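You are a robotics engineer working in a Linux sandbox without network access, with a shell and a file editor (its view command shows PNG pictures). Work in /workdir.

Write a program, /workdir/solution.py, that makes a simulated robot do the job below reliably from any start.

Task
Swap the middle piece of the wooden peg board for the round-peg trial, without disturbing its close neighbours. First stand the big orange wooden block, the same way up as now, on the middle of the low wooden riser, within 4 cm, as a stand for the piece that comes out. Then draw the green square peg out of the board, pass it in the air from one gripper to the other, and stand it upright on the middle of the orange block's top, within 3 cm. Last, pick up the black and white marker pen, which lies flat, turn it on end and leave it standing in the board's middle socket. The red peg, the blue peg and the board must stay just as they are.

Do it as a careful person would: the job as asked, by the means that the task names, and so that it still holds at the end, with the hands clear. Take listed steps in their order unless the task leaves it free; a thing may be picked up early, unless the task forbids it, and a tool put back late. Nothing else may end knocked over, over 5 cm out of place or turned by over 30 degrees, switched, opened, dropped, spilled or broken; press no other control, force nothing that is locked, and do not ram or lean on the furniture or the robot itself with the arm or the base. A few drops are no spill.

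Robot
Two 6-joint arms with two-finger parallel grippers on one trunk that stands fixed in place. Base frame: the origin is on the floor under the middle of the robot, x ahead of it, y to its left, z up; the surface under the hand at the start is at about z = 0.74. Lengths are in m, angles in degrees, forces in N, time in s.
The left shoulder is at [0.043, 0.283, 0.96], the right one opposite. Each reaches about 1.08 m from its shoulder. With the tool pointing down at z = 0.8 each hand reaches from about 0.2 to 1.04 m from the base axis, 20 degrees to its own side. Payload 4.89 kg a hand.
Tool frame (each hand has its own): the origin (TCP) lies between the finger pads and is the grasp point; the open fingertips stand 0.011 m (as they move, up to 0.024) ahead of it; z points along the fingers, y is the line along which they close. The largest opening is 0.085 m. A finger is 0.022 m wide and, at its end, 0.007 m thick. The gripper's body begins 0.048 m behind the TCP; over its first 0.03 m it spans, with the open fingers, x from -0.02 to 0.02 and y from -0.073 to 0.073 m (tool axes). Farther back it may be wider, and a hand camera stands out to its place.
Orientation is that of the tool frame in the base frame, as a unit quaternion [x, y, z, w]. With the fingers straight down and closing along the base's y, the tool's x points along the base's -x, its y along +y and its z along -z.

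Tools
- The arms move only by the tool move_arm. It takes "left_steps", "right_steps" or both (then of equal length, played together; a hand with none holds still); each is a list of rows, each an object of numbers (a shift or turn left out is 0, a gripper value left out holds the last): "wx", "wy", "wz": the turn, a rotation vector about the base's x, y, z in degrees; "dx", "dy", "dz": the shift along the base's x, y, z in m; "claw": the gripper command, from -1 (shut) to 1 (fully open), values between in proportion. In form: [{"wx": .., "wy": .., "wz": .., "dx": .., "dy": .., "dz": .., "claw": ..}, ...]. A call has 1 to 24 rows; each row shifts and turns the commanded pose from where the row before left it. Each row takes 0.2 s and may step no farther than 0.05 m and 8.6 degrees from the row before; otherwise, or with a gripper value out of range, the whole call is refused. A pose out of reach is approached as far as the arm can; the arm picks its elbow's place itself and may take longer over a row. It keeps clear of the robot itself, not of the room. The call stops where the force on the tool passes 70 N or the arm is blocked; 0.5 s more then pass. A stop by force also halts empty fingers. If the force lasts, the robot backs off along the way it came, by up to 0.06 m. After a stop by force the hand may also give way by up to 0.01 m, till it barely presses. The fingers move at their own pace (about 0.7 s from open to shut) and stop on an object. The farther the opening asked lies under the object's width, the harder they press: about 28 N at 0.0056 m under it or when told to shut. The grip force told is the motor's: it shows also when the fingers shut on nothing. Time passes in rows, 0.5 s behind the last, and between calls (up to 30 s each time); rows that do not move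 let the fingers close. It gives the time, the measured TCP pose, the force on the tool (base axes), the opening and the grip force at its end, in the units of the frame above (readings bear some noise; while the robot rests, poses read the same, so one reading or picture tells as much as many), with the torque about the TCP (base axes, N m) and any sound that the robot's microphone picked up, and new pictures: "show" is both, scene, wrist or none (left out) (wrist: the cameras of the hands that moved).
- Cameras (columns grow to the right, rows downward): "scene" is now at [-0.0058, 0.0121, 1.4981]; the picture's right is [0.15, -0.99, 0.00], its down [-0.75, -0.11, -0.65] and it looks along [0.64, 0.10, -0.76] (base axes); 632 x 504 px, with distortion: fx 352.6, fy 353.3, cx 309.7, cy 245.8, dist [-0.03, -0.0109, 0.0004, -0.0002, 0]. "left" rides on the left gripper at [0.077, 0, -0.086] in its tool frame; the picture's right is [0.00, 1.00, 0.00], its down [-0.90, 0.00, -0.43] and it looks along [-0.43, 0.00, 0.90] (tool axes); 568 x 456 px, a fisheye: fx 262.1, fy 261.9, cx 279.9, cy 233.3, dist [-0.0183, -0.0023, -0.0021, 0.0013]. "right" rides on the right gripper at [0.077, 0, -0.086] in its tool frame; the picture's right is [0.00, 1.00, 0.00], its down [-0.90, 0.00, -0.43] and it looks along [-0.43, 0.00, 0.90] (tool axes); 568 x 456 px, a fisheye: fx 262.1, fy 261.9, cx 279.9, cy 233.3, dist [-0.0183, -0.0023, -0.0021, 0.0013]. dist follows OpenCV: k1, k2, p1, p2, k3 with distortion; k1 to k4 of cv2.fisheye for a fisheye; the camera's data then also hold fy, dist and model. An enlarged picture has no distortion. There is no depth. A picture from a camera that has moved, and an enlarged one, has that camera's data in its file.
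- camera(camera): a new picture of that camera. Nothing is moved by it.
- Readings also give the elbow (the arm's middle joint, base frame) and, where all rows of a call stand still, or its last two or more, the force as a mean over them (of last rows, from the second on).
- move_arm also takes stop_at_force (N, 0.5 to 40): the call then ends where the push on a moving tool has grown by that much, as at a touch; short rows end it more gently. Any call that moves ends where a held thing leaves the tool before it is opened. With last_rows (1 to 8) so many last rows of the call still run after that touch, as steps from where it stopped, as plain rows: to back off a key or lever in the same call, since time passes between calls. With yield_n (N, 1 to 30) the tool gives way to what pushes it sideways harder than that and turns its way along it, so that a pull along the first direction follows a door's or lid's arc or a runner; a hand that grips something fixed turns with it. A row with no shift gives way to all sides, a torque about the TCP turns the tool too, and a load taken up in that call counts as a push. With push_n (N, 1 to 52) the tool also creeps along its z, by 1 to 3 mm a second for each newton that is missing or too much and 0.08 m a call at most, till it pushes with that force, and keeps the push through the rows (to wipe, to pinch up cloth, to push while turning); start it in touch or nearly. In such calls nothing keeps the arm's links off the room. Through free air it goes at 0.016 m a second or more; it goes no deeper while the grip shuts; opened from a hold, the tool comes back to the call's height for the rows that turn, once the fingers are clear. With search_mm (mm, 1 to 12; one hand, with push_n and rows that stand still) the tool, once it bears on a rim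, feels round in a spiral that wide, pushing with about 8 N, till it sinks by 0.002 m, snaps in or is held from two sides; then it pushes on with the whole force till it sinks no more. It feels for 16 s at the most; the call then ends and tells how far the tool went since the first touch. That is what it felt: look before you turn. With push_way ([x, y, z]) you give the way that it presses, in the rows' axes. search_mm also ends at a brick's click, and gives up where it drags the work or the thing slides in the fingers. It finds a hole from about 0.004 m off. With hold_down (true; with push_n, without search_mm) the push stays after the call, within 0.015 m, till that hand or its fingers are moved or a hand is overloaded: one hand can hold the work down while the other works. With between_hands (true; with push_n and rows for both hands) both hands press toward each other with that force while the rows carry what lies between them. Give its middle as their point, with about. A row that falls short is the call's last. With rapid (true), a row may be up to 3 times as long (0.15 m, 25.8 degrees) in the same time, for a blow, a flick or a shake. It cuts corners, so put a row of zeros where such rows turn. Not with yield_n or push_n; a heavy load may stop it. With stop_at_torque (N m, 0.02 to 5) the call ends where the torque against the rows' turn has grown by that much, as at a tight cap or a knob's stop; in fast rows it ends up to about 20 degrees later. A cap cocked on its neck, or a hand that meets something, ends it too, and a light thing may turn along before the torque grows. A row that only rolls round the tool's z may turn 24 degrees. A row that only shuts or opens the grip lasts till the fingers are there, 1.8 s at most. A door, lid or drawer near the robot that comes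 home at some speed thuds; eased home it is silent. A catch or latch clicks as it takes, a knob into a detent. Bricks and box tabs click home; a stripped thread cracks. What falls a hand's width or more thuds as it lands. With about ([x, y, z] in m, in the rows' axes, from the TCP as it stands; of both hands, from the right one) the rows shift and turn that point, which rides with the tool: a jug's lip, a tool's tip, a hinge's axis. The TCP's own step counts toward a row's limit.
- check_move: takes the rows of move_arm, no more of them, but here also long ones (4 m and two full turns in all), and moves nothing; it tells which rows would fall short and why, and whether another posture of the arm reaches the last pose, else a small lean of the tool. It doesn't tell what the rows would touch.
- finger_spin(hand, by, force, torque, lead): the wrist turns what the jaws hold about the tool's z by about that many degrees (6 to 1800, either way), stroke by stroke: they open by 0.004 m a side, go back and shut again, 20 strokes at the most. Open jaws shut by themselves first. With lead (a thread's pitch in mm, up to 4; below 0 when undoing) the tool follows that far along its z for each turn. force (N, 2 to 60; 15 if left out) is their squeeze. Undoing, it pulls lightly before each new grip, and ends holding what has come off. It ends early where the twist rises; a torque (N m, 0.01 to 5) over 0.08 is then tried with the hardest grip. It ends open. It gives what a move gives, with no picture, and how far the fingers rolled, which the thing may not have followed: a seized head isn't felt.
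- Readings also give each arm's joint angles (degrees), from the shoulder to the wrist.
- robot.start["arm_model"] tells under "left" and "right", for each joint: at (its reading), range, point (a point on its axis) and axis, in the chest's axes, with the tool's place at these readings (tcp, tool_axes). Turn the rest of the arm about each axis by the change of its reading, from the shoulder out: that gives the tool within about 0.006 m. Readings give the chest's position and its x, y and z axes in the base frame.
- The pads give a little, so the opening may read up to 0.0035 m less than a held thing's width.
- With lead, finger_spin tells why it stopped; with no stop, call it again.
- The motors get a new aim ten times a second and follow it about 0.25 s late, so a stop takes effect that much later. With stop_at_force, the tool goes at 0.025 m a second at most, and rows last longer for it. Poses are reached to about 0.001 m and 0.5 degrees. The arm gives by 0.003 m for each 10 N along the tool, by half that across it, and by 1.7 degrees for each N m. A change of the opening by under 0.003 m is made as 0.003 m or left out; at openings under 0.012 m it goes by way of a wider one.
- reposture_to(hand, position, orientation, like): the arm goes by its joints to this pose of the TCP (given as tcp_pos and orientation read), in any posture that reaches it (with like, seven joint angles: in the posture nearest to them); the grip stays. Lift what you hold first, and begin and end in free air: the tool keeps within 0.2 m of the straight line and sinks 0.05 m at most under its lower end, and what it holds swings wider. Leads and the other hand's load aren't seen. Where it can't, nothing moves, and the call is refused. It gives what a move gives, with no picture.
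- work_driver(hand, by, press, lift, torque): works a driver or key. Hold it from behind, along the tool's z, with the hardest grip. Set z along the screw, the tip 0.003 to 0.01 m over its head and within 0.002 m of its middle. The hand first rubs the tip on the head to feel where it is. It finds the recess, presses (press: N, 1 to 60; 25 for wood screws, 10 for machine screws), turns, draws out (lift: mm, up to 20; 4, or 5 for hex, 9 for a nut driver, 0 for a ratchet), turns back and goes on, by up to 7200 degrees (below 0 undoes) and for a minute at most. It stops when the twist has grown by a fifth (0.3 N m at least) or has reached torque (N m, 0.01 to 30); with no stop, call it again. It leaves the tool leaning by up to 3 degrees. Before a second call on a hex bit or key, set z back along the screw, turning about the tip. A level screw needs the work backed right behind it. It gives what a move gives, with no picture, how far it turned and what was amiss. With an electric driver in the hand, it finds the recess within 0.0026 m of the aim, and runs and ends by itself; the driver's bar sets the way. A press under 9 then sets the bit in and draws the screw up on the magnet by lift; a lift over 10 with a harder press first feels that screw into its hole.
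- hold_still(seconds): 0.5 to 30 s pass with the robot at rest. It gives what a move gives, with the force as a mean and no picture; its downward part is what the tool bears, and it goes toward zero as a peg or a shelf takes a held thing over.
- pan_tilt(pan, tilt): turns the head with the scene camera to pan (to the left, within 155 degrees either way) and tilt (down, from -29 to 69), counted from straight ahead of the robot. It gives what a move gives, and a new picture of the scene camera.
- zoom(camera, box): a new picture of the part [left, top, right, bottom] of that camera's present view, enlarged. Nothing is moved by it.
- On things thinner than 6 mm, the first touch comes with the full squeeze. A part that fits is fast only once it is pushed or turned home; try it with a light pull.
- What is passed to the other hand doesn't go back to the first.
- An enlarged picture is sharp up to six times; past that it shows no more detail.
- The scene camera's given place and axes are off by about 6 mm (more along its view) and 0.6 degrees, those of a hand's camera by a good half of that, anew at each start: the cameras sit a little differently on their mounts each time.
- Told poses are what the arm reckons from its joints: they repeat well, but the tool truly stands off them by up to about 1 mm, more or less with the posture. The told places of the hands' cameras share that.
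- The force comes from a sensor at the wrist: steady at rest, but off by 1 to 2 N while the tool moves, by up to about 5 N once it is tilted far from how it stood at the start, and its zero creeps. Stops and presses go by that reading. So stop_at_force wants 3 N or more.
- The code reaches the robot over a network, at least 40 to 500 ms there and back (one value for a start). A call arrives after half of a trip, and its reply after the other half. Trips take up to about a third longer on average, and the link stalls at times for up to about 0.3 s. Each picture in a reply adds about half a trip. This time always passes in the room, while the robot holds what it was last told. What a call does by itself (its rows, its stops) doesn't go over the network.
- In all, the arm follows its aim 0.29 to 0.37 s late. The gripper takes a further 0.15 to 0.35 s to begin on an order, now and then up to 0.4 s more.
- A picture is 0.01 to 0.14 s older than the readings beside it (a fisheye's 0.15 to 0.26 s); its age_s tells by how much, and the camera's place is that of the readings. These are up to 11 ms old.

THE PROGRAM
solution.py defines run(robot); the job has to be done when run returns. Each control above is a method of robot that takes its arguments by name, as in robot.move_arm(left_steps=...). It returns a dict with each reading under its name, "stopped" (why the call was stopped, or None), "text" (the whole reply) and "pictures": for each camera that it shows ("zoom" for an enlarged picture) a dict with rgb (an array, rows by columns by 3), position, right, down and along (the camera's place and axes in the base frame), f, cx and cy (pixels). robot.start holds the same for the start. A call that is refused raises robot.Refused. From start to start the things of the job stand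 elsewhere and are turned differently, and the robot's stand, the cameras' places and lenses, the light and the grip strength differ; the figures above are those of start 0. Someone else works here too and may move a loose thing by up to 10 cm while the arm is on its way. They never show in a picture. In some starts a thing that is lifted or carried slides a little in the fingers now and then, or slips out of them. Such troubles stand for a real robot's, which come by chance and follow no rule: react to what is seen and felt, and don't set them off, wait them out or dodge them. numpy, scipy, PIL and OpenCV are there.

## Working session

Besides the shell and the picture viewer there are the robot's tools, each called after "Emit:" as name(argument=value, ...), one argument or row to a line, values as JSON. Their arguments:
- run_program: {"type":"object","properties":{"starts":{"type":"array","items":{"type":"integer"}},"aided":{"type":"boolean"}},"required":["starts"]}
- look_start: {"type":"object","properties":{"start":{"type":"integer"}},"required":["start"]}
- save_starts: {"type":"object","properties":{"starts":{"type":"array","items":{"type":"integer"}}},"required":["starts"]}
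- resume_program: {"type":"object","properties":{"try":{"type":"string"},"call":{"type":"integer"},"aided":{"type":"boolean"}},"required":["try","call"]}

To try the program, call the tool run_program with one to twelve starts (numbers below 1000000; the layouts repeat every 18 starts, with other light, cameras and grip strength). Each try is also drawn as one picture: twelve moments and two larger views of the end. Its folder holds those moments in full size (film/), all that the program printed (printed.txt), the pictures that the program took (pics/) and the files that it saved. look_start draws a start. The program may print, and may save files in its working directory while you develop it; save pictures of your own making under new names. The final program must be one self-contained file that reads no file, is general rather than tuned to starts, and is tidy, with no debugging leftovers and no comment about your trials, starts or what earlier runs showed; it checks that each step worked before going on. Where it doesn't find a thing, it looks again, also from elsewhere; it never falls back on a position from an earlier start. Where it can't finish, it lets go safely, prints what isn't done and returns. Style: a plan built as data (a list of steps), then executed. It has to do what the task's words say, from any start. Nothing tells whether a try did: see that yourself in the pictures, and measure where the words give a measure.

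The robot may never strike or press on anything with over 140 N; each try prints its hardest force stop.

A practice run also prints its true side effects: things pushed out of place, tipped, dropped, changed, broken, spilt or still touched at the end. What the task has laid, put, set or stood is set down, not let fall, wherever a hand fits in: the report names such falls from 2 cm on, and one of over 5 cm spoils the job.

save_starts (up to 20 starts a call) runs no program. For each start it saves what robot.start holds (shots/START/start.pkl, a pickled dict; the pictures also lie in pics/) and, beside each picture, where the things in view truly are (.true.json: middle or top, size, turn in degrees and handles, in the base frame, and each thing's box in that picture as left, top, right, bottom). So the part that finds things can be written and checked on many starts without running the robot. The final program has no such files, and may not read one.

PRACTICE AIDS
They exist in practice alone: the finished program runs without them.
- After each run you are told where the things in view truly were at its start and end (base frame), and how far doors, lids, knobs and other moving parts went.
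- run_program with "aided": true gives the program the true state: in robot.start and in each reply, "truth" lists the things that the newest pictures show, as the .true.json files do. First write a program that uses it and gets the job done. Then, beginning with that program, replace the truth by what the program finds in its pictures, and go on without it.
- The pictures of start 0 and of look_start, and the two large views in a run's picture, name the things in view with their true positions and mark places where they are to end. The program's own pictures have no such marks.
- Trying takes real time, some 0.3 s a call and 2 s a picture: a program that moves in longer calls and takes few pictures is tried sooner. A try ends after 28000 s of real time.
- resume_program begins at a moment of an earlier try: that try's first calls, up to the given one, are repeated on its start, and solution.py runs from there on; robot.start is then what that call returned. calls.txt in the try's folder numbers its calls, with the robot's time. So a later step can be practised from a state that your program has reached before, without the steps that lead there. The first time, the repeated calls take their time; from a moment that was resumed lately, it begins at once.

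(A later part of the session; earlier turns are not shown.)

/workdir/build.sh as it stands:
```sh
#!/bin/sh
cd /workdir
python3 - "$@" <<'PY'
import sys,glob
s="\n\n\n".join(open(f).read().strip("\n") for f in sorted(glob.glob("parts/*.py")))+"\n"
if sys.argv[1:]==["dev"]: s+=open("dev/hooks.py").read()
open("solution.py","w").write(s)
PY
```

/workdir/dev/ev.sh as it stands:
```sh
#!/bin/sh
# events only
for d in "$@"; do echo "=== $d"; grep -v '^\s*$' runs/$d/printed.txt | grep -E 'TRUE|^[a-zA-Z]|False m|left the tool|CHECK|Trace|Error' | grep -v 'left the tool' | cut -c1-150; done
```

```bash
cd /workdir && cat parts/30_motion.py
```

```text
# ---------------------------------------------------------------- moving the arms

WIDE = 0.085
CLEARANCE = 0.03        # how high a hand and its load pass over what is below them
PACE = {"block": 0.005, "peg": 0.02, "pen": 0.02, None: 0.04}      # the length of a row, by what is carried
HAZARDS = {"red": 0.2, "blue": 0.2, "riser": 0.04}     # what a load is kept away from, and how much so
REST = {"left": tool_pose((0.45, 0.58, 1.10)), "right": tool_pose((0.39, -0.50, 1.10))}


def calls_along(path, pace, gentle=True):
    """Split a path into move_arm calls: lists of poses one row apart, each call eased in and out."""
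    moves = np.linalg.norm(np.diff(path[:, :3, 3], axis=0), axis=1)
    turns = Rotation.from_matrix(path[1:, :3, :3] @ np.swapaxes(path[:-1, :3, :3], 1, 2)).as_rotvec()
    effort = np.r_[0, np.cumsum(np.maximum(moves / pace, np.linalg.norm(turns, axis=1) / min(0.12, 4 * pace)) + 1e-9)]
    calls = int(np.ceil(effort[-1] / 20))
    count = int(np.ceil(effort[-1] / calls))
    speeds = np.r_[0.3, 0.7, np.ones(count - 1), 0.7, 0.3] if gentle and count > 1 else np.ones(count)
    for call in range(calls):
        marks = (call + np.cumsum(speeds) / speeds.sum()) * effort[-1] / calls
        index = np.clip(np.searchsorted(effort, marks) - 1, 0, len(moves) - 1)
        share = ((marks - effort[index]) / (effort[index + 1] - effort[index]))[:, None]
        poses = path[index].copy()
        poses[:, :3, 3] += share * (path[index + 1, :3, 3] - path[index, :3, 3])
        poses[:, :3, :3] = Rotation.from_rotvec(share * turns[index]).as_matrix() @ poses[:, :3, :3]
        yield poses


def rows_through(start, poses):
    rows = []
    for last, pose in zip([start, *poses], poses):
        spin = Rotation.from_matrix(pose[:3, :3] @ last[:3, :3].T).as_rotvec(degrees=True)
        rows.append(dict(zip(("dx", "dy", "dz", "wx", "wy", "wz"), map(float, np.r_[pose[:3, 3] - last[:3, 3], spin]))))
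    return rows


class Body:
    """The robot, with what is known of the things around it and in its hands."""

    def __init__(self, robot):
        self.robot = robot
        self.reading = dict(robot.start)
        self.arms = {hand: Arm(hand, robot.start) for hand in HANDS}
        self.at = {}        # name -> pose of a thing that stands or lies somewhere
        self.held = {}      # hand -> (name, pose of the thing in the tool frame)
        self.lost = {}      # name -> pose in which a thing slipped out of the fingers
        self.walls = []     # (pose, size) of the rooms that the arms keep out of
        self.moved = False  # whether an arm may still be settling

    def call(self, control, **arguments):
        try:
            reply = getattr(self.robot, control)(**arguments)
        except self.robot.Refused as refusal:
            raise Trouble(f"{control} was refused: {refusal}") from None
        self.reading.update(reply)
        return reply

    def tcp(self, hand):
        rotation = Rotation.from_quat(self.reading[hand + "_orientation"]).as_matrix()
        return make_pose(rotation, self.reading[hand + "_tcp_pos"])

    def opening(self, hand):
        return self.reading[hand + "_gripper_width"]

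    def holder(self, name):
        return next((hand for hand, (held, _) in self.held.items() if held == name), None)

    def where(self, name):
        hand = self.holder(name)
        return self.tcp(hand) @ self.held[hand][1] if hand else self.at[name]

    def room_around(self, points):
        """How far points are from the nearest thing, seen from above."""
        return np.min([beside(points, pose, size_of(name)) for name, pose in self.at.items()], 0)

    def load(self, hand):
        """Balls over what a hand holds, in its tool frame."""
        name, inside = self.held[hand]
        return placed(inside[None], box_balls(size_of(name)))[0]

    def arm_balls(self, hand, tcp):
        """Balls over a whole arm with its gripper, at the given tool pose."""
        gripper = placed(tcp[None], hand_balls(self.opening(hand)))
        return np.concatenate([*self.arms[hand].link_balls(tcp[None]), gripper], 1)

    def space(self, hand, opening=None, touching=(), alone=False):
        """The room of one arm. The things in touching are no obstacles; if alone, the other arm will have made way."""
        other = OTHER[hand]
        boxes = [(pose, size_of(name)) for name, pose in self.at.items() if name not in touching]
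        other_arm = self.arm_balls(other, REST[other] if alone else self.tcp(other))
        if other in self.held and not alone:
            other_arm = np.hstack([other_arm, placed(self.tcp(other)[None], self.load(other))])
        space = Space(self.arms[hand], self.opening(hand) if opening is None else opening, boxes, self.walls, other_arm)
        if hand in self.held and self.held[hand][0] not in touching:
            space.load = self.load(hand)
            space.hazards = [(weight, self.at[name], size_of(name)) for name, weight in HAZARDS.items()]
        return space

    def settle(self):
        if self.moved:
            self.moved = False
            self.call("hold_still", seconds=0.5)
            self.check_hold()

    def check_hold(self, earlier=()):
        """Notice a lost load; earlier tells where a moving hand was a moment ago."""
        for hand, (name, inside) in list(self.held.items()):
            if self.opening(hand) < size_of(name).min() * 0.6:
                del self.held[hand]
                self.lost[name] = dict(earlier).get(hand, self.tcp(hand)) @ inside
                raise Trouble(f"the {name} slipped out of the {hand} hand")

    def move(self, hand, rows, **options):
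        self.moved = True
        return self.call("move_arm", **{hand + "_steps": rows}, **options)["stopped"]

    def follow(self, hand, path, pace, guard=None):
        """Play a path; returns True if a block, or a touch harder than the guard (N), ended it."""
        options = {"stop_at_force": guard} if guard else {}
        for poses in calls_along(path, pace, gentle=not guard):
            stopped = self.move(hand, rows_through(self.tcp(hand), poses), **options)
            earlier = poses[max(self.progress(hand, poses) - 4, 0)]
            if stopped or gap(self.tcp(hand), poses[-1])[0] > 0.004:
                self.call("hold_still", seconds=0.5)
            self.check_hold({hand: earlier})
            if stopped:
                return True
            distance, angle = gap(self.tcp(hand), poses[-1])
            if distance > 0.005 or angle > 2.5:
                raise Trouble(f"the {hand} arm fell short of its path")
        return False

    def progress(self, hand, poses):
        """The index of the pose that the tool is nearest to."""
        return int(np.argmin(np.linalg.norm((poses - self.tcp(hand))[:, :3] * [0.1, 0.1, 0.1, 1], axis=(1, 2))))

    def slide(self, hand, goal, pace=0.015, guard=None):
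        """Move the tool straight to a pose; returns True if it felt the touch that it was guarded for."""
        stopped = self.follow(hand, straight(self.tcp(hand), goal), pace, guard)
        if stopped and not guard:
            raise Trouble(f"the {hand} arm was stopped")
        return stopped

    def travel(self, hand, path, pace=None):
        """Follow a route. If something unseen is in the way, back off and keep clear of that spot from then on."""
        if self.follow(hand, path, pace or PACE[self.held[hand][0] if hand in self.held else None]):
            self.walls.append((shift(*self.tcp(hand)[:3, 3]), np.array([0.02, 0.02, 0.2])))
            back = path[:self.progress(hand, path) + 1][:-14:-1]
            self.follow(hand, np.array([self.tcp(hand), *back]), 0.015)
            raise Trouble(f"the {hand} arm met something in its way")

    def in_reach(self, hand, path):
        samples = path[np.linspace(0, len(path) - 1, min(len(path), 25)).astype(int)[1:]]
        rows = rows_through(self.tcp(hand), samples)
        return "would fall short" not in self.call("check_move", **{hand + "_steps": rows})["text"]

    def route(self, hand, goal):
        """A free path for the tool to a pose; the other arm makes way if it has to."""
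        for path in islice(self.space(hand).routes(self.tcp(hand), goal, CLEARANCE), 12):
            if self.in_reach(hand, path):
                return path
        other = OTHER[hand]
        if goal is REST[hand] or other in self.held or gap(self.tcp(other), REST[other])[0] < 0.02:
            raise Trouble(f"the {hand} arm has no free route")
        self.go(other, REST[other])
        return self.route(hand, goal)

    def go(self, hand, goal):
        distance, angle = gap(self.tcp(hand), goal)
        if distance > 0.003 or angle > 1:
            self.travel(hand, self.route(hand, goal))

    def rest(self, hands=HANDS):
        """Take the empty hands out of the way and out of the scene camera's view."""
        for hand in sorted(hands, key=lambda hand: -self.tcp(hand)[2, 3]):
            if hand not in self.held:
                self.go(hand, REST[hand])

    def set_fingers(self, hand, opening):
        self.move(hand, [{"claw": float(np.clip(2 * opening / WIDE - 1, -1, 1))}])

    def grasp(self, hand, name):
        """Shut the fingers on a thing; True if they stop at its width."""
        self.set_fingers(hand, 0)
        self.settle()
        if abs(self.opening(hand) - size_of(name).min() + 0.001) > 0.0045:
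            return False
        inside = inverse(self.tcp(hand)) @ self.where(name)
        inside[1, 3] = 0.0
        self.held[hand] = (name, inside)
        self.at.pop(name, None)
        return True

    def release(self, hand, opening):
        name, inside = self.held.pop(hand)
        if not self.holder(name):
            self.at[name] = self.tcp(hand) @ inside
        self.set_fingers(hand, opening)
```

```bash
cd /workdir && cat parts/20_vision.py
```

```text
# ---------------------------------------------------------------- pictures

# How much a pixel looks like a colour, from log(red / green), log(green / blue) and log brightness,
# each taken relative to the wood of the table.
COLOURS = {
    "red": lambda a, b, v: ramp(a - b, 0.45, 0.8) * ramp(a, 0.1, 0.35),
    "green": lambda a, b, v: ramp(-a, 0.32, 0.55) * ramp(b - a, 0.0, 0.3),
    "blue": lambda a, b, v: ramp(-b, 0.58, 0.8) * ramp(-a, 0.2, 0.35),
    "orange": lambda a, b, v: ramp(a, -0.01, 0.12) * ramp(b - a, -0.45, -0.2),
    "pale": lambda a, b, v: ramp(-a - b, 0.15, 0.35) * ramp(a + b, -0.68, -0.55) * ramp(v, -0.3, 0.0),
    "white": lambda a, b, v: ramp(-a - b, 0.1, 0.5) * ramp(v, -0.55, -0.1) * ramp(-np.abs(a + 0.2), -0.35, -0.2),
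    "wood": lambda a, b, v: ramp(-np.abs(a), -0.2, -0.12) * ramp(-np.abs(b), -0.25, -0.15) * ramp(v, -0.9, -0.6),
    "black": lambda a, b, v: ramp(-v, 0.25, 0.7) * ramp(-a - b, -0.1, 0.25) * ramp(-np.abs(a + 0.15), -0.45, -0.3),
}
PALM_EDGE = np.array([0.017, 0.0, -0.048, 1.0])     # in the tool frame; a hand's camera sees nothing below it


@dataclass
class Camera:
    """What has been learnt about one camera: how it sits on its mount, and the table's tone in it."""
    name: str
    mount: np.ndarray = field(default_factory=lambda: np.eye(4))
    wood: np.ndarray = None

    def doubt(self):
        """The likely error of the told place (m) and axes (rad)."""
        return np.repeat([0.006, 0.011] if self.name == "scene" else [0.0035, 0.006], 3)


class View:
    """One picture, with the geometry of its camera."""

    def __init__(self, picture, camera, tool=None):
        self.camera, self.lens, self.tool = camera, picture, tool
        self.told = make_pose(np.c_[picture["right"], picture["down"], picture["along"]], picture["position"])
        self.rgb = cv2.GaussianBlur(picture["rgb"].astype(np.float32), (0, 0), 0.7)
        logs = np.log(self.rgb + 8)
        tones = np.dstack([logs[..., 0] - logs[..., 1], logs[..., 1] - logs[..., 2], logs.mean(2)])
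        woody = (np.abs(tones[..., 0] - 0.3) < 0.2) & (np.abs(tones[..., 1] - 0.55) < 0.25) & (tones[..., 2] > 3.8)
        wood = np.median(tones[woody], 0) if woody.any() else np.array([0.27, 0.5, 4.8])
        if camera.wood is None:
            camera.wood = wood
        self.tones = tones - np.r_[camera.wood[:2], wood[2]].astype(np.float32)
        self.maps = {}

    def pose(self):
        return self.told @ self.camera.mount

    def pixels(self, points):
        """Pixels of points given in the camera's frame, and whether they fall inside the picture."""
        lens = self.lens
        radius = np.maximum(np.hypot(points[..., 0], points[..., 1]), 1e-9)
        if lens.get("model") == "fisheye":
            angle = np.arctan2(radius, points[..., 2])
            spread = angle * np.polyval([*lens["dist"][::-1], 1], angle * angle)
            palm = inverse(self.pose()) @ self.tool @ PALM_EDGE
            seen = (angle < 1.05) & (points[..., 1] < palm[1] / palm[2] * points[..., 2])
        else:
            slope = radius / np.maximum(points[..., 2], 1e-6)
            seen = slope < 1.4
            slope = np.minimum(slope, 1.4)
            spread = slope * np.polyval([*lens.get("dist", (0, 0))[1::-1], 1], slope * slope)
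        pixels = points[..., :2] * (spread / radius)[..., None] * [lens["f"], lens.get("fy", lens["f"])]
        pixels += [lens["cx"], lens["cy"]]
        height, width = self.rgb.shape[:2]
        return pixels, seen & (pixels > 1).all(-1) & (pixels < [width - 2, height - 2]).all(-1)

    def likeness(self, colour):
        if colour not in self.maps:
            self.maps[colour] = COLOURS[colour](*np.moveaxis(self.tones, 2, 0)).astype(np.float32)
        return self.maps[colour]

    def colour_at(self, colour, points):
        """Likeness to a colour at points of the camera's frame, and whether they are in the picture."""
        pixels, seen = self.pixels(points)
        index = np.where(seen[..., None], np.rint(pixels), 0).astype(int)
        return self.likeness(colour)[index[..., 1], index[..., 0]] * seen, seen


def sample(image, pixels):
    """Interpolated image values at an array of pixels."""
    flat = pixels.reshape(len(pixels), -1, 2).astype(np.float32)
    values = cv2.remap(image, flat, None, cv2.INTER_LINEAR, borderMode=cv2.BORDER_REPLICATE)
    return values.reshape(*pixels.shape[:-1], *image.shape[2:])


# ---------------------------------------------------------------- how the things look

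class BoxShape:
    """A box with rounded edges; the faces named by their normals have its colour.

    A face that is seen flatter than the gloss mirrors its surroundings instead."""

    def __init__(self, colour, size, centre=(0, 0, 0), rounding=0.0, faces="x+ x- y+ y- z+ z-", footless=False,
                 gloss=0.25):
        self.colour, self.rounding, self.gloss = colour, rounding, gloss
        half, rows = np.asarray(size) / 2 - rounding, []
        for (first, second, along), one, two in product(((0, 1, 2), (0, 2, 1), (1, 2, 0)), (-1, 1), (-1, 1)):
            painted = ["xyz"[axis] + "-+"[sign > 0] in faces for axis, sign in ((first, one), (second, two))]
            if not any(painted) or (footless and second == 2 and two < 0):
                continue
            count = int(np.clip(half[along] / half.max() * 12, 4, 12))
            for share in np.linspace(-1, 1, 2 * count + 1)[1::2] * 0.92:
                tangent, normal1, normal2 = np.eye(3)[[along, first, second]] * [[1], [one], [two]]
                rows.append((centre + half * (normal1 + normal2 + share * tangent), tangent, normal1, normal2, painted))
        self.points, self.tangents, self.normals1, self.normals2, self.painted = map(np.array, zip(*rows))

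    def outline(self, eyes):
        """Points on the edges, their outward directions, and which of them bound the colour, for each eye."""
        rays = unit(self.points - eyes[:, None])
        facing = -np.stack([(rays * self.normals1).sum(2), (rays * self.normals2).sum(2)], 2)
        shows = (facing > 0) & self.painted
        mirrors = (shows & (facing < self.gloss)).any(2)
        outward = unit(np.cross(self.tangents, rays))
        outward *= np.sign((outward * np.where(shows[..., :1], self.normals2, self.normals1)).sum(2))[..., None]
        return self.points + self.rounding * outward, outward, (shows[..., 0] ^ shows[..., 1]) & ~mirrors


class RodShape:
    """A stretch of a round rod along z; an end is 'free', a 'ring' where the colour changes, or None if hidden."""

    def __init__(self, colour, radius, low, high, ends):
        self.colour, self.radius = colour, radius
        self.ends = [end for end in zip((low, high), (-1, 1), ends) if end[2]]
        count = max(2, round((high - low) / 0.007))
        self.heights = np.linspace(low, high, 2 * count + 1)[1::2]

    def outline(self, eyes):
        near = unit(eyes * [1, 1, 0])[:, None]
        side = np.cross(UP, near)
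        bulge = np.minimum(self.radius / np.linalg.norm(eyes[:, :2], axis=1), 0.9)[:, None, None]
        points, outward, bounds = [], [], [np.ones((len(eyes), 2 * len(self.heights)), bool)]
        for sign in (-1, 1):
            radial = sign * np.sqrt(1 - bulge ** 2) * side + bulge * near
            points.append(self.radius * radial + self.heights[:, None] * UP)
            outward.append(np.broadcast_to(radial, points[-1].shape))
        angles = np.radians([-40, -14, 14, 40])[:, None]
        radial = np.cos(angles) * near + np.sin(angles) * side
        for height, sign, kind in self.ends:
            points.append((self.radius - 0.001 * (kind == "free")) * radial + height * UP)
            rays = unit(points[-1] - eyes[:, None])
            across = unit(np.cross(np.cross(UP, radial), rays))
            outward.append(across * np.sign(sign * across[..., 2:]))
            bounds.append((kind == "ring") | (sign * rays[..., 2] > -0.1))
        return np.concatenate(points, 1), np.concatenate(outward, 1), np.concatenate(bounds, 1)


def seated_peg(colour, x, top):
    """The part of a peg that shows above the board."""
    height = SIZE["peg"][2] - SOCKET_DEPTH
    return BoxShape(colour, (*SIZE["peg"][:2], height), (x, 0, top - height / 2), 0.0015, footless=True)


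@dataclass
class Look:
    """The coloured shapes of a thing, points in and beside it with their colours, and how to search for it."""
    shapes: list
    probes: list
    step: float
    length: float
    symmetry: int       # degrees of turn about z after which it looks the same


PEG_TOP = SIZE["board"][2] / 2 + SIZE["peg"][2] - SOCKET_DEPTH
BUTT = RodShape("black", 0.0085, -0.0675, -0.059, ("free", "ring"))
BARREL = RodShape("white", 0.0085, -0.059, 0.0185, ("ring", "ring"))
CAP = RodShape("black", 0.009, 0.0185, 0.0675, ("ring", "free"))
LOOKS = {
    "block": Look([BoxShape("orange", SIZE["block"], rounding=0.001, faces="y+ y- z+ z-", gloss=0)],
                  [("orange", (0, 0, 0.03))]
                  + [("orange", (x, y, 0.04)) for x, y in product((-0.045, 0.045), (-0.018, 0.018))],
                  0.007, 0.135, 180),
    "riser": Look([BoxShape("pale", SIZE["riser"], faces="z+")],
                  [("pale", (x, y, SIZE["riser"][2] / 2)) for x, y in product((0, -0.22, 0.22), (0, -0.1, 0.1))],
                  0.014, 0.487, 180),
    "board": Look([seated_peg("red", -PEG_PITCH, PEG_TOP), seated_peg("blue", PEG_PITCH, PEG_TOP)],
                  [("red", (-PEG_PITCH, 0, PEG_TOP - 0.015)), ("blue", (PEG_PITCH, 0, PEG_TOP - 0.015))],
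                  0.006, 0.17, 360),
    "peg": Look([BoxShape("green", SIZE["peg"], rounding=0.0015)],
                [("green", (0, 0, z)) for z in (0.0, 0.03, -0.03)], 0.005, 0.085, 90),
    "seated peg": Look([seated_peg("green", 0, SIZE["peg"][2] / 2)],
                       [("green", (0, 0, z)) for z in (0.02, 0.038, 0.0)], 0.005, 0.085, 90),
    "pen": Look([BUTT, BARREL, CAP],
                [("white", (0, 0, 0)), ("white", (0, 0, -0.045)), ("black", (0, 0, 0.032)), ("black", (0, 0, 0.056))]
                + [("wood", (0, y, z)) for y, z in product((-0.02, 0.02), (-0.03, 0.04))],
                0.004, 0.135, 360),
    "pen on its butt": Look([RodShape("white", 0.0085, -0.04, 0.0185, (None, "ring")), CAP], [], 0.004, 0.135, 360),
    "pen on its cap": Look([BUTT, BARREL, RodShape("black", 0.009, 0.0185, 0.04, ("ring", None))],
                           [], 0.004, 0.135, 360),
}


# ---------------------------------------------------------------- fitting a thing to pictures

def outline_score(look, poses, view, reach):
    """For each pose: how well the colours end at the outline, probed this far (m) to both sides of it."""
    to_camera = inverse(view.pose()) @ poses
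    eyes = inverse(to_camera)[:, :3, 3]
    reach = np.maximum(reach, 1.3 * np.linalg.norm(eyes, axis=1) / view.lens["f"])[:, None, None]
    total, count = 0, 0
    for shape in look.shapes:
        points, outward, bounds = shape.outline(eyes)
        inside, _ = view.colour_at(shape.colour, apply(to_camera, points - reach * outward))
        outside, seen = view.colour_at(shape.colour, apply(to_camera, points + reach * outward))
        total = total + (inside * (1 - outside) * seen * bounds).sum(1)
        count = count + bounds.sum(1)
    return total / np.maximum(count, 1)


def probe_score(probes, poses, view):
    to_camera = inverse(view.pose()) @ poses
    likeness = [view.colour_at(colour, to_camera[:, :3] @ [*point, 1])[0] for colour, point in probes]
    return np.mean(ramp(np.array(likeness), 0, 0.6), 0)


def nudged(pose, axes, changes):
    """Poses that differ from one by rows of three shifts and a rotation vector, along the given axes."""
    changes = np.atleast_2d(changes)
    poses = np.tile(pose, (len(changes), 1, 1))
    poses[:, :3, 3] += changes[:, :3] @ axes.T
    poses[:, :3, :3] = Rotation.from_rotvec(changes[:, 3:] @ axes.T).as_matrix() @ pose[:3, :3]
    return poses


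def climb(look, pose, views, axes, spread, doubt):
    """Random search round a pose, closing in, for the best outline."""
    random = np.random.default_rng(0)
    for scale in (1.0, 0.6, 0.35, 0.2):
        poses = nudged(pose, axes, np.vstack([np.zeros(6), random.normal(size=(220, 6)) * spread * scale]))
        scores = np.mean([outline_score(look, poses, view, look.step * max(scale, 0.4)) for view in views], 0)
        pose = poses[np.argmax(scores - doubt(poses))]
    return pose


@dataclass
class Edges:
    """Outline points of a thing, and the edges in one picture that they belong to."""
    view: View
    points: np.ndarray
    pixels: np.ndarray
    normals: np.ndarray
    weights: np.ndarray
    whole: int          # how many outline points were looked for, in the picture or out of it

    def misses(self, pose, mount=None):
        """Signed distances in pixels from the outline at a pose to the edges."""
        camera = self.view.told @ (self.view.camera.mount if mount is None else mount)
        return ((self.view.pixels(apply(inverse(camera) @ pose, self.points))[0] - self.pixels) * self.normals).sum(1)

    def grain(self, pose):
        """How many pixels an outline may miss by and still be right."""
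        return max(0.7, 0.0004 * self.view.lens["f"] / np.linalg.norm(self.view.told[:3, 3] - pose[:3, 3]))


def find_edges(look, pose, view, reach):
    """Look across the outline, up to the reach (m), for the sharpest step out of each shape's colour."""
    to_camera = inverse(view.pose()) @ pose
    eye = inverse(to_camera)[None, :3, 3]
    span = max(2.5, reach * view.lens["f"] / np.linalg.norm(eye))
    offsets = np.arange(-np.ceil(span) - 3, np.ceil(span) + 3.5, 0.5)
    found, whole = [(np.zeros((0, 3)), np.zeros((0, 2)), np.zeros((0, 2)), np.zeros(0))], 0
    for shape in look.shapes:
        points, outward, bounds = (part[0] for part in shape.outline(eye))
        whole += bounds.sum()
        pixels, seen = view.pixels(apply(to_camera, points))
        normals = unit(view.pixels(apply(to_camera, points + 1e-4 * outward))[0] - pixels)
        keep = bounds & seen
        if not keep.any():
            continue
        points, pixels, normals = points[keep], pixels[keep], normals[keep]
        sideways = normals[:, None, None, ::-1] * [1, -1] * np.array([-1.5, 0, 1.5])[:, None]
        comb = pixels[:, None, None] + offsets[:, None, None] * normals[:, None, None] + sideways
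        rgb, like = sample(view.rgb, comb).mean(2), sample(view.likeness(shape.colour), comb).mean(2)
        change = rgb[:, 7:-5] - rgb[:, 5:-7]
        grey = change.mean(2)
        step = np.sqrt(grey ** 2 + 9 * ((change - grey[..., None]) ** 2).sum(2))
        leaves = np.clip(like[:, :-12] * (1.15 - like[:, 12:]), 0, 1)
        merit = step * leaves * np.exp(-0.5 * (offsets[6:-6] / span) ** 2)
        rows, peak = np.arange(len(points)), merit.argmax(1)
        for _ in range(3):
            around = np.clip(peak[:, None] + [-1, 0, 1], 0, step.shape[1] - 1)
            peak = around[rows, step[rows[:, None], around].argmax(1)]
        before, at, after = step[rows[:, None], np.clip(peak[:, None] + [-1, 0, 1], 0, step.shape[1] - 1)].T
        fine = np.clip(0.5 * (after - before) / np.maximum(2 * at - before - after, 1e-6), -0.5, 0.5)
        distance = offsets[6:-6][peak] + 0.5 * fine
        weights = ramp(at, 1.5, 5) * ramp(leaves[rows, peak], 0.1, 0.4)
        found.append((points, pixels + distance[:, None] * normals, normals, weights))
    return Edges(view, *map(np.concatenate, zip(*found)), whole)


def least_misses(misses, size, weights, limits=(6.0, 4.0, 2.5, 1.5, 1.5)):
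    """Robust Gauss-Newton over unknowns that are scaled to be of size one beforehand."""
    values = np.zeros(size)
    for limit in limits:
        now = misses(values)
        slopes = np.array([(misses(values + 1e-3 * row) - now) / 1e-3 for row in np.eye(size)])
        trust = weights / (1 + (now / limit) ** 2) ** 2
        values -= np.linalg.solve(slopes * trust @ slopes.T + np.eye(size), slopes @ (trust * now) + values)
    return values


@dataclass
class Fit:
    pose: np.ndarray
    match: float        # the share of the outline that lies on edges
    edges: list
    merit: float = 0.0


def align(look, pose, views, axes, freedom):
    """Pull the outline onto the edges; freedom tells how far the pose may go along and about the axes."""
    start, now = pose, pose
    for reach in (0.6 * look.step, 0.3 * look.step, 0.2 * look.step):
        edges = [find_edges(look, now, view, reach) for view in views]
        grains = [e.grain(now) for e in edges]

        def misses(values):
            moved = nudged(start, axes, values * freedom)[0]
            return np.concatenate([e.misses(moved) / grain for e, grain in zip(edges, grains)])

        values = least_misses(misses, 6, np.concatenate([e.weights for e in edges]))
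        now = nudged(start, axes, values * freedom)[0]
    on_edge = np.concatenate([e.weights for e in edges]) * (np.abs(misses(values)) < 2)
    return Fit(now, on_edge.sum() / max(sum(e.whole for e in edges), 1), edges)


RESTING = np.array([0.02, 0.02, 0.0005, 0.002, 0.002, 0.3])
UNSURE_HEIGHT = np.array([0.02, 0.02, 0.006, 0.01, 0.01, 0.3])
IN_FINGERS = np.array([0.012, 0.001, 0.012, 0.01, 0.2, 0.01])
LEANING = np.array([0.01, 0.01, 0.002, 0.2, 0.2, 0.001])
PROPPED = np.array([0.01, 0.01, 0.001, 0.1, 0.1, 0.2])


def best_fit(look, poses, views, axes, spread, freedom, doubt=lambda poses: np.zeros(len(poses))):
    """Refine the most promising of many poses, and keep the best; doubt tells what counts against a pose."""
    scores = np.mean([outline_score(look, poses, view, look.step) for view in views], 0) - doubt(poses)
    chosen = []
    for pose in poses[np.argsort(-scores)[:400]]:
        if len(chosen) < 4 and all(np.abs(pose[:3, 3] - other[:3, 3]).max() > 1.6 * look.step
                                   or np.abs(pose[:3, :3] - other[:3, :3]).max() > 0.2 for other in chosen):
            chosen.append(pose)
    fits = [align(look, climb(look, pose, views, axes, spread, doubt), views, axes, freedom) for pose in chosen]
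    for fit in fits:
        score = np.mean([outline_score(look, fit.pose[None], view, 0.4 * look.step) for view in views])
        fit.merit = fit.match + score - 2 * doubt(fit.pose[None])[0]
    return max(fits, key=lambda fit: fit.merit)


def search(look, view, posture, places, freedom=RESTING):
    """The best fit of a thing in the given posture at any of the places, turned in any way about the vertical."""
    yaw_step = np.degrees(2.4 * look.step / look.length)
    poses = np.tile(posture, (len(places), 1, 1))
    poses[:, :3, 3] = places
    if not any(look.probes[0][1][:2]):
        poses = poses[probe_score(look.probes[:1], poses, view) > 0.4]
    period = look.symmetry if posture[2, 2] > 0.999 else 360
    hopeful = []
    for rotation in Rotation.from_euler("z", np.arange(0, period, yaw_step), degrees=True).as_matrix():
        poses[:, :3, :3] = rotation @ posture[:3, :3]
        scores = probe_score(look.probes, poses, view)
        order = np.argsort(-scores)[:400]
        hopeful.append((scores[order], poses[order]))
    scores, poses = map(np.concatenate, zip(*hopeful))
    poses = poses[np.argsort(-scores)[:min(5000, (scores > 0.6).sum())]]
    spread = np.r_[look.step, look.step, 0, 0, 0, np.radians(yaw_step)] * 0.8
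    return best_fit(look, poses, [view], np.eye(3), spread, freedom) if len(poses) else None


def track(look, pose, views, spread, freedom=RESTING):
    """The best fit of a resting thing within about the spread (m) of where it is thought to be."""
    steps = np.r_[spread, spread, min(spread, freedom[2]), 0, 0, 5 * spread]
    return best_fit(look, pose[None], views, np.eye(3), steps, freedom)


def fit_in_fingers(look, tool, inside, views):
    """The best fit of a held thing, which may have slid along the pads or turned between them."""
    def doubt(poses):
        change = inverse(tool) @ poses @ inverse(inside)
        return 0.05 * np.hypot(np.linalg.norm(change[:, :3, 3], axis=1) / 0.012, change[:, 0, 2] / 0.12)

    slides, turns = np.arange(-0.036, 0.037, 0.004), np.radians(np.arange(-36, 37, 4))
    changes = np.array([(x, 0, z, 0, angle, 0) for x, z, angle in product(slides, slides, turns)])
    poses = nudged(tool, tool[:3, :3], changes) @ inside
    return best_fit(look, poses, views, tool[:3, :3], np.array([0.003, 0, 0.003, 0, 0.04, 0]), IN_FINGERS, doubt)


def fit_in_socket(standing, views):
    """The best fit of the pen in its socket, either end down; it may lean, and its foot has some play."""
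    def doubt(poses):
        return 1.0 * (np.abs(poses[:, 2, 2]) < np.cos(np.radians(42)))

    foot = shift(*standing[:3, 3]) @ shift(z=-SIZE["pen"][2] / 2)
    play, leans = np.arange(-0.009, 0.01, 0.0045), np.radians(np.arange(-40, 41, 4))
    changes = np.array([(x, y, 0.009 * np.sin(np.hypot(a, b)), a, b, 0)
                        for x, y, a, b in product(play, play, leans, leans)
                        if np.hypot(a, b) < 0.72 and max(abs(x + 0.03 * b), abs(y - 0.03 * a)) < 0.012])
    poses = nudged(foot, np.eye(3), changes) @ inverse(foot) @ standing
    spread = np.array([0.002, 0.002, 0.001, 0.03, 0.03, 0])
    fits = [best_fit(LOOKS[look], poses @ turn("x", flip), views, np.eye(3), spread, LEANING, doubt)
            for look, flip in (("pen on its butt", 0), ("pen on its cap", 180))]
    return max(fits, key=lambda fit: fit.merit)


def calibrate(board, fits):
    """Adjust the board's pose and the mounts of all cameras that saw it, together; returns the pose.

    Each arm stands a little off its told pose, so each camera may see the board a little shifted."""
    board = upright(board, TABLE_Z + SIZE["board"][2] / 2)
    edges = [e for fit in fits for e in fit.edges]
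    cameras = {e.view.camera.name: e.view.camera for e in edges}

    def unpack(values):
        pose = nudged(board, np.eye(3), values[:6] * RESTING)[0]
        return pose, {name: (shift(*nine[6:] * 0.001) @ pose, twist(nine[:6] * camera.doubt()))
                      for (name, camera), nine in zip(cameras.items(), values[6:].reshape(-1, 9))}

    def misses(values):
        seen = unpack(values)[1]
        return np.concatenate([e.misses(*seen[e.view.camera.name]) / e.grain(board) for e in edges])

    weights = 0.25 * np.concatenate([e.weights for e in edges])
    pose, seen = unpack(least_misses(misses, 6 + 9 * len(cameras), weights, (30, 12, 6, 3, 2, 1.5)))
    for name, camera in cameras.items():
        camera.mount = seen[name][1]
    return pose
```

```bash
cd /workdir && ./build.sh dev && awk 'length>120{print FILENAME": "FNR": "length}' parts/*.py; python3 -m pyflakes solution.py 2>/dev/null | head; rm -rf dev/parts_v7; cp -r parts dev/parts_v7; ls runs | tail -15
```

```text
parts/40_grasps.py: 198: 121
016_start443
016_start444
016_start445
017_start446
017_start447
017_start448
017_start449
017_start450
017_start451
017_start452
017_start453
017_start454
017_start455
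017_start456
017_start457
```

Emit:
run_program(
  starts=[447,458,459,460,461,462],
  aided=true,
)

```text
start 447: the program ran to its end; ended at 545 s after 273 calls; force stops 0; side effects: none; picture: runs/018_start447/film.png
truly, at the start (base frame, m): wooden block middle [0.439, 0.244, 0.786], turned 13.0 degrees; wooden riser top [0.996, 0.052, 0.813], turned -90.0 degrees; green square peg middle [0.68, 0.191, 0.794], turned -90.0 degrees; marker pen middle [0.442, 0.575, 0.749], turned 42.0 degrees; middle peg socket top [0.68, 0.191, 0.752], turned -90.0 degrees; red square peg middle [0.68, 0.261, 0.794], turned -90.0 degrees; blue square peg middle [0.68, 0.121, 0.794], turned -90.0 degrees; peg board middle [0.68, 0.191, 0.761], turned -90.0 degrees; thin hex key middle [0.575, 0.64, 0.741], turned 97.0 degrees; dark hex key middle [0.766, 0.553, 0.741], turned 15.0 degrees
truly, at the end (base frame, m): wooden block middle [0.996, 0.051, 0.859], turned 131.0 degrees; wooden riser top [0.996, 0.052, 0.813], turned -90.0 degrees; green square peg middle [0.99, 0.059, 0.948], turned -40.0 degrees; marker pen middle [0.682, 0.19, 0.819], turned 95.0 degrees; middle peg socket top [0.68, 0.191, 0.752], turned -90.0 degrees; red square peg middle [0.68, 0.261, 0.794], turned -90.0 degrees; blue square peg middle [0.68, 0.121, 0.794], turned -90.0 degrees; thin hex key middle [0.575, 0.64, 0.741], turned 97.0 degrees

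start 458: the program ran to its end; ended at 519 s after 299 calls; force stops 0; side effects: none; picture: runs/018_start458/film.png
truly, at the start (base frame, m): wooden block middle [0.439, 0.293, 0.786], turned 13.0 degrees; wooden riser top [0.996, 0.101, 0.813], turned -90.0 degrees; green square peg middle [0.68, 0.24, 0.794], turned -90.0 degrees; marker pen middle [0.441, 0.595, 0.749], turned 90.0 degrees; middle peg socket top [0.68, 0.24, 0.752], turned -90.0 degrees; red square peg middle [0.68, 0.31, 0.794], turned -90.0 degrees; blue square peg middle [0.68, 0.17, 0.794], turned -90.0 degrees; peg board middle [0.68, 0.24, 0.761], turned -90.0 degrees
truly, at the end (base frame, m): wooden block middle [0.994, 0.101, 0.859], turned 140.0 degrees; wooden riser top [0.996, 0.101, 0.813], turned -90.0 degrees; green square peg middle [0.996, 0.1, 0.948], turned -29.0 degrees; marker pen middle [0.679, 0.241, 0.819], turned -86.0 degrees; middle peg socket top [0.68, 0.24, 0.752], turned -90.0 degrees; red square peg middle [0.68, 0.31, 0.794], turned -90.0 degrees; blue square peg middle [0.68, 0.17, 0.794], turned -90.0 degrees

start 459: the program ran to its end; ended at 371 s after 203 calls; force stops 0; side effects: none; picture: runs/018_start459/film.png
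truly, at the start (base frame, m): wooden block middle [0.465, -0.16, 0.786], turned -102.0 degrees; wooden riser top [0.874, -0.288, 0.813], turned -90.0 degrees; green square peg middle [0.558, -0.15, 0.794], turned -90.0 degrees; marker pen middle [0.448, 0.261, 0.749], turned -128.0 degrees; red square peg middle [0.558, -0.08, 0.794], turned -90.0 degrees; blue square peg middle [0.558, -0.22, 0.794], turned -90.0 degrees; loose 5 mm hex key middle [0.775, 0.271, 0.742], turned -65.0 degrees; peg board middle [0.558, -0.15, 0.761], turned -90.0 degrees; 4 mm hex key middle [0.878, 0.293, 0.749], turned -101.0 degrees; dark hex key middle [0.716, 0.403, 0.741], turned 15.0 degrees; 6 mm hex key middle [0.882, 0.294, 0.749], turned -101.0 degrees; 7 mm hex key middle [0.886, 0.3, 0.746], turned -101.0 degrees; hex key holder middle [0.924, 0.31, 0.755], turned -101.0 degrees; 8 mm hex key middle [0.893, 0.311, 0.747], turned -101.0 degrees; wooden riser middle [0.874, -0.288, 0.776], turned -90.0 degrees
truly, at the end (base frame, m): wooden block middle [0.872, -0.287, 0.859], turned -120.0 degrees; wooden riser top [0.874, -0.288, 0.813], turned -90.0 degrees; green square peg middle [0.873, -0.287, 0.948], turned 170.0 degrees; marker pen middle [0.557, -0.15, 0.819], turned -83.0 degrees; middle peg socket top [0.558, -0.15, 0.752], turned -90.0 degrees; red square peg middle [0.558, -0.08, 0.794], turned -90.0 degrees; blue square peg middle [0.558, -0.22, 0.794], turned -90.0 degrees; thin hex key middle [0.525, 0.49, 0.741], turned 97.0 degrees; wooden cube middle [0.61, 0.81, 0.765], turned -78.0 degrees
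truly, parts that move: socket screw turns from 0 (shut) to 270 (open) degrees: 0 at the start, 0 to 0 on the way, 0 at the end

start 460: the program ran to its end; ended at 437 s after 228 calls; force stops 0; side effects: none; picture: runs/018_start460/film.png
truly, at the start (base frame, m): wooden block middle [0.384, -0.201, 0.786], turned -87.0 degrees; wooden riser top [0.946, -0.247, 0.813], turned -90.0 degrees; green square peg middle [0.63, -0.109, 0.794], turned -90.0 degrees; marker pen middle [0.348, 0.295, 0.749], turned 70.0 degrees; middle peg socket top [0.63, -0.109, 0.752], turned -90.0 degrees; red square peg middle [0.63, -0.039, 0.794], turned -90.0 degrees; blue square peg middle [0.63, -0.179, 0.794], turned -90.0 degrees; peg board middle [0.63, -0.109, 0.761], turned -90.0 degrees; wooden riser middle [0.946, -0.247, 0.776], turned -90.0 degrees
truly, at the end (base frame, m): wooden block middle [0.947, -0.248, 0.859], turned -30.0 degrees; green square peg middle [0.948, -0.25, 0.948], turned 170.0 degrees; marker pen middle [0.629, -0.109, 0.819], turned -86.0 degrees; middle peg socket top [0.63, -0.109, 0.752], turned -90.0 degrees; red square peg middle [0.63, -0.039, 0.794], turned -90.0 degrees; blue square peg middle [0.63, -0.179, 0.794], turned -90.0 degrees; thin hex key middle [0.525, 0.59, 0.741], turned 97.0 degrees

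start 461: the program ran to its end; ended at 559 s after 270 calls; force stops 0; side effects: none; picture: runs/018_start461/film.png
truly, at the start (base frame, m): wooden block middle [0.382, -0.145, 0.786], turned -55.0 degrees; wooden riser top [0.896, -0.22, 0.813], turned -90.0 degrees; green square peg middle [0.58, -0.082, 0.794], turned -90.0 degrees; marker pen middle [0.291, 0.241, 0.749], turned 177.0 degrees; middle peg socket top [0.58, -0.082, 0.752], turned -90.0 degrees; red square peg middle [0.58, -0.012, 0.794], turned -90.0 degrees; blue square peg middle [0.58, -0.152, 0.794], turned -90.0 degrees; peg board middle [0.58, -0.082, 0.761], turned -90.0 degrees; wooden riser middle [0.896, -0.22, 0.776], turned -90.0 degrees; loose 5 mm hex key middle [0.725, 0.221, 0.742], turned -65.0 degrees
truly, at the end (base frame, m): wooden block middle [0.896, -0.219, 0.859], turned 40.0 degrees; wooden riser top [0.896, -0.22, 0.813], turned -90.0 degrees; green square peg middle [0.896, -0.22, 0.948], turned -170.0 degrees; marker pen middle [0.58, -0.082, 0.819], turned -94.0 degrees; middle peg socket top [0.58, -0.082, 0.752], turned -90.0 degrees; red square peg middle [0.58, -0.012, 0.794], turned -90.0 degrees; blue square peg middle [0.58, -0.152, 0.794], turned -90.0 degrees; thin hex key middle [0.475, 0.44, 0.741], turned 97.0 degrees; wooden cube middle [0.56, 0.76, 0.765], turned -78.0 degrees
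truly, parts that move: socket screw turns from 0 (shut) to 270 (open) degrees: 0 at the start, 0 to 0 on the way, 0 at the end

start 462: the program ran to its end; ended at 621 s after 291 calls; force stops 0; side effects: none; picture: runs/018_start462/film.png
truly, at the start (base frame, m): wooden block middle [0.389, 0.275, 0.786], turned 13.0 degrees; wooden riser top [0.946, 0.083, 0.813], turned -90.0 degrees; green square peg middle [0.63, 0.222, 0.794], turned -90.0 degrees; marker pen middle [0.501, 0.393, 0.749], turned -126.0 degrees; middle peg socket top [0.63, 0.222, 0.752], turned -90.0 degrees; red square peg middle [0.63, 0.292, 0.794], turned -90.0 degrees; blue square peg middle [0.63, 0.152, 0.794], turned -90.0 degrees; peg board middle [0.63, 0.222, 0.761], turned -90.0 degrees; thin hex key middle [0.525, 0.69, 0.741], turned 97.0 degrees; dark hex key middle [0.716, 0.603, 0.741], turned 15.0 degrees
truly, at the end (base frame, m): wooden block middle [0.947, 0.082, 0.859], turned -50.0 degrees; wooden riser top [0.946, 0.083, 0.813], turned -90.0 degrees; green square peg middle [0.946, 0.081, 0.948], turned -20.0 degrees; marker pen middle [0.629, 0.222, 0.819], turned -86.0 degrees; middle peg socket top [0.63, 0.222, 0.752], turned -90.0 degrees; red square peg middle [0.63, 0.292, 0.794], turned -90.0 degrees; blue square peg middle [0.63, 0.152, 0.794], turned -90.0 degrees; thin hex key middle [0.525, 0.69, 0.741], turned 97.0 degrees
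```

```bash
cd /workdir && dev/ev.sh 018_start447 018_start458 018_start459 018_start460 018_start461 018_start462; grep -h block_below runs/018_*/printed.txt | cut -c1-130
```

```text
=== 018_start447
 218.1   TRUE SLIDE block in left [-26.   0.  28.] -> [-31.  -1.  36.] tilt 1 z 0.86 put
 385.5   TRUE MOVE pen [0.442 0.575 0.749] -> [0.457 0.649 0.749] tilt 0 pick/aim
 386.8 still_there pen False m 0.02
pick up the marker pen: the pen is not where it was
 444.4   TRUE SLIDE pen in left [-4. -2. 21.] -> [-3. 20. 93.] tilt 0 z 0.749 put/carry
stand the pen in the middle socket: the pen slipped out of the left hand
The job is done.
=== 018_start458
stand the block on the middle of the riser: the block slid in the fingers
 398.8   TRUE SLIDE pen in left [-4. -1. 22.] -> [ -8.  16. 103.] tilt 0 z 0.749 put/carry
stand the pen in the middle socket: the pen slipped out of the left hand
 441.1   TRUE SLIDE pen in left [-4. -1. 20.] -> [-18.   8.  61.] tilt 0 z 0.749 put/carry
stand the pen in the middle socket: the pen slipped out of the left hand
The job is done.
=== 018_start459
The job is done.
=== 018_start460
The job is done.
=== 018_start461
 134.4   TRUE MOVE block [ 0.382 -0.145  0.786] -> [ 0.416 -0.141  0.786] tilt 0 pick/aim
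 135.8   TRUE MOVE block [ 0.416 -0.141  0.786] -> [ 0.464 -0.137  0.786] tilt 0 pick/aim
stand the peg on the middle of the block: the block does not stand at its place
The job is done.
=== 018_start462
 164.3   TRUE SLIDE block in left [-15.  -1.  31.] -> [-44.  60. 120.] tilt 0 z 0.786 put/carry
stand the block on the middle of the riser: the block slipped out of the left hand
 393.1   TRUE SLIDE peg in right [-9.  0. 37.] -> [ 55.  -5. 148.] tilt 91 z 0.756 hand_over
pass the peg to the other gripper: the peg slipped out of the right hand
The job is done.
 330.5 block_below True err [-7.1  9.  -0.5] true tilt 0 m 0.63
 337.2 block_below True err [-7.1  9.  -0.5] true tilt 0 m 0.61
 334.0 block_below True err [ 2.9 -1.9 -1.9] true tilt 0 m 0.93
 269.2 block_below True err [ 1.3 -0.2 -0.1] true tilt 0 m 0.68
 309.2 block_below False err [ 2.  -2.8 -0.3] true tilt 0 m 0.45
 331.9 block_below True err [ 1.8 -2.7 -0.1] true tilt 0 m 0.51
 307.7 block_below True err [-30.2  18.9   0.7] true tilt 0 m 0.49
 450.8 block_below True err [ 1.3 -0.6  1.4] true tilt 0 m 0.71
 506.8 block_below True err [2.  0.1 1. ] true tilt 0 m 0.56
```

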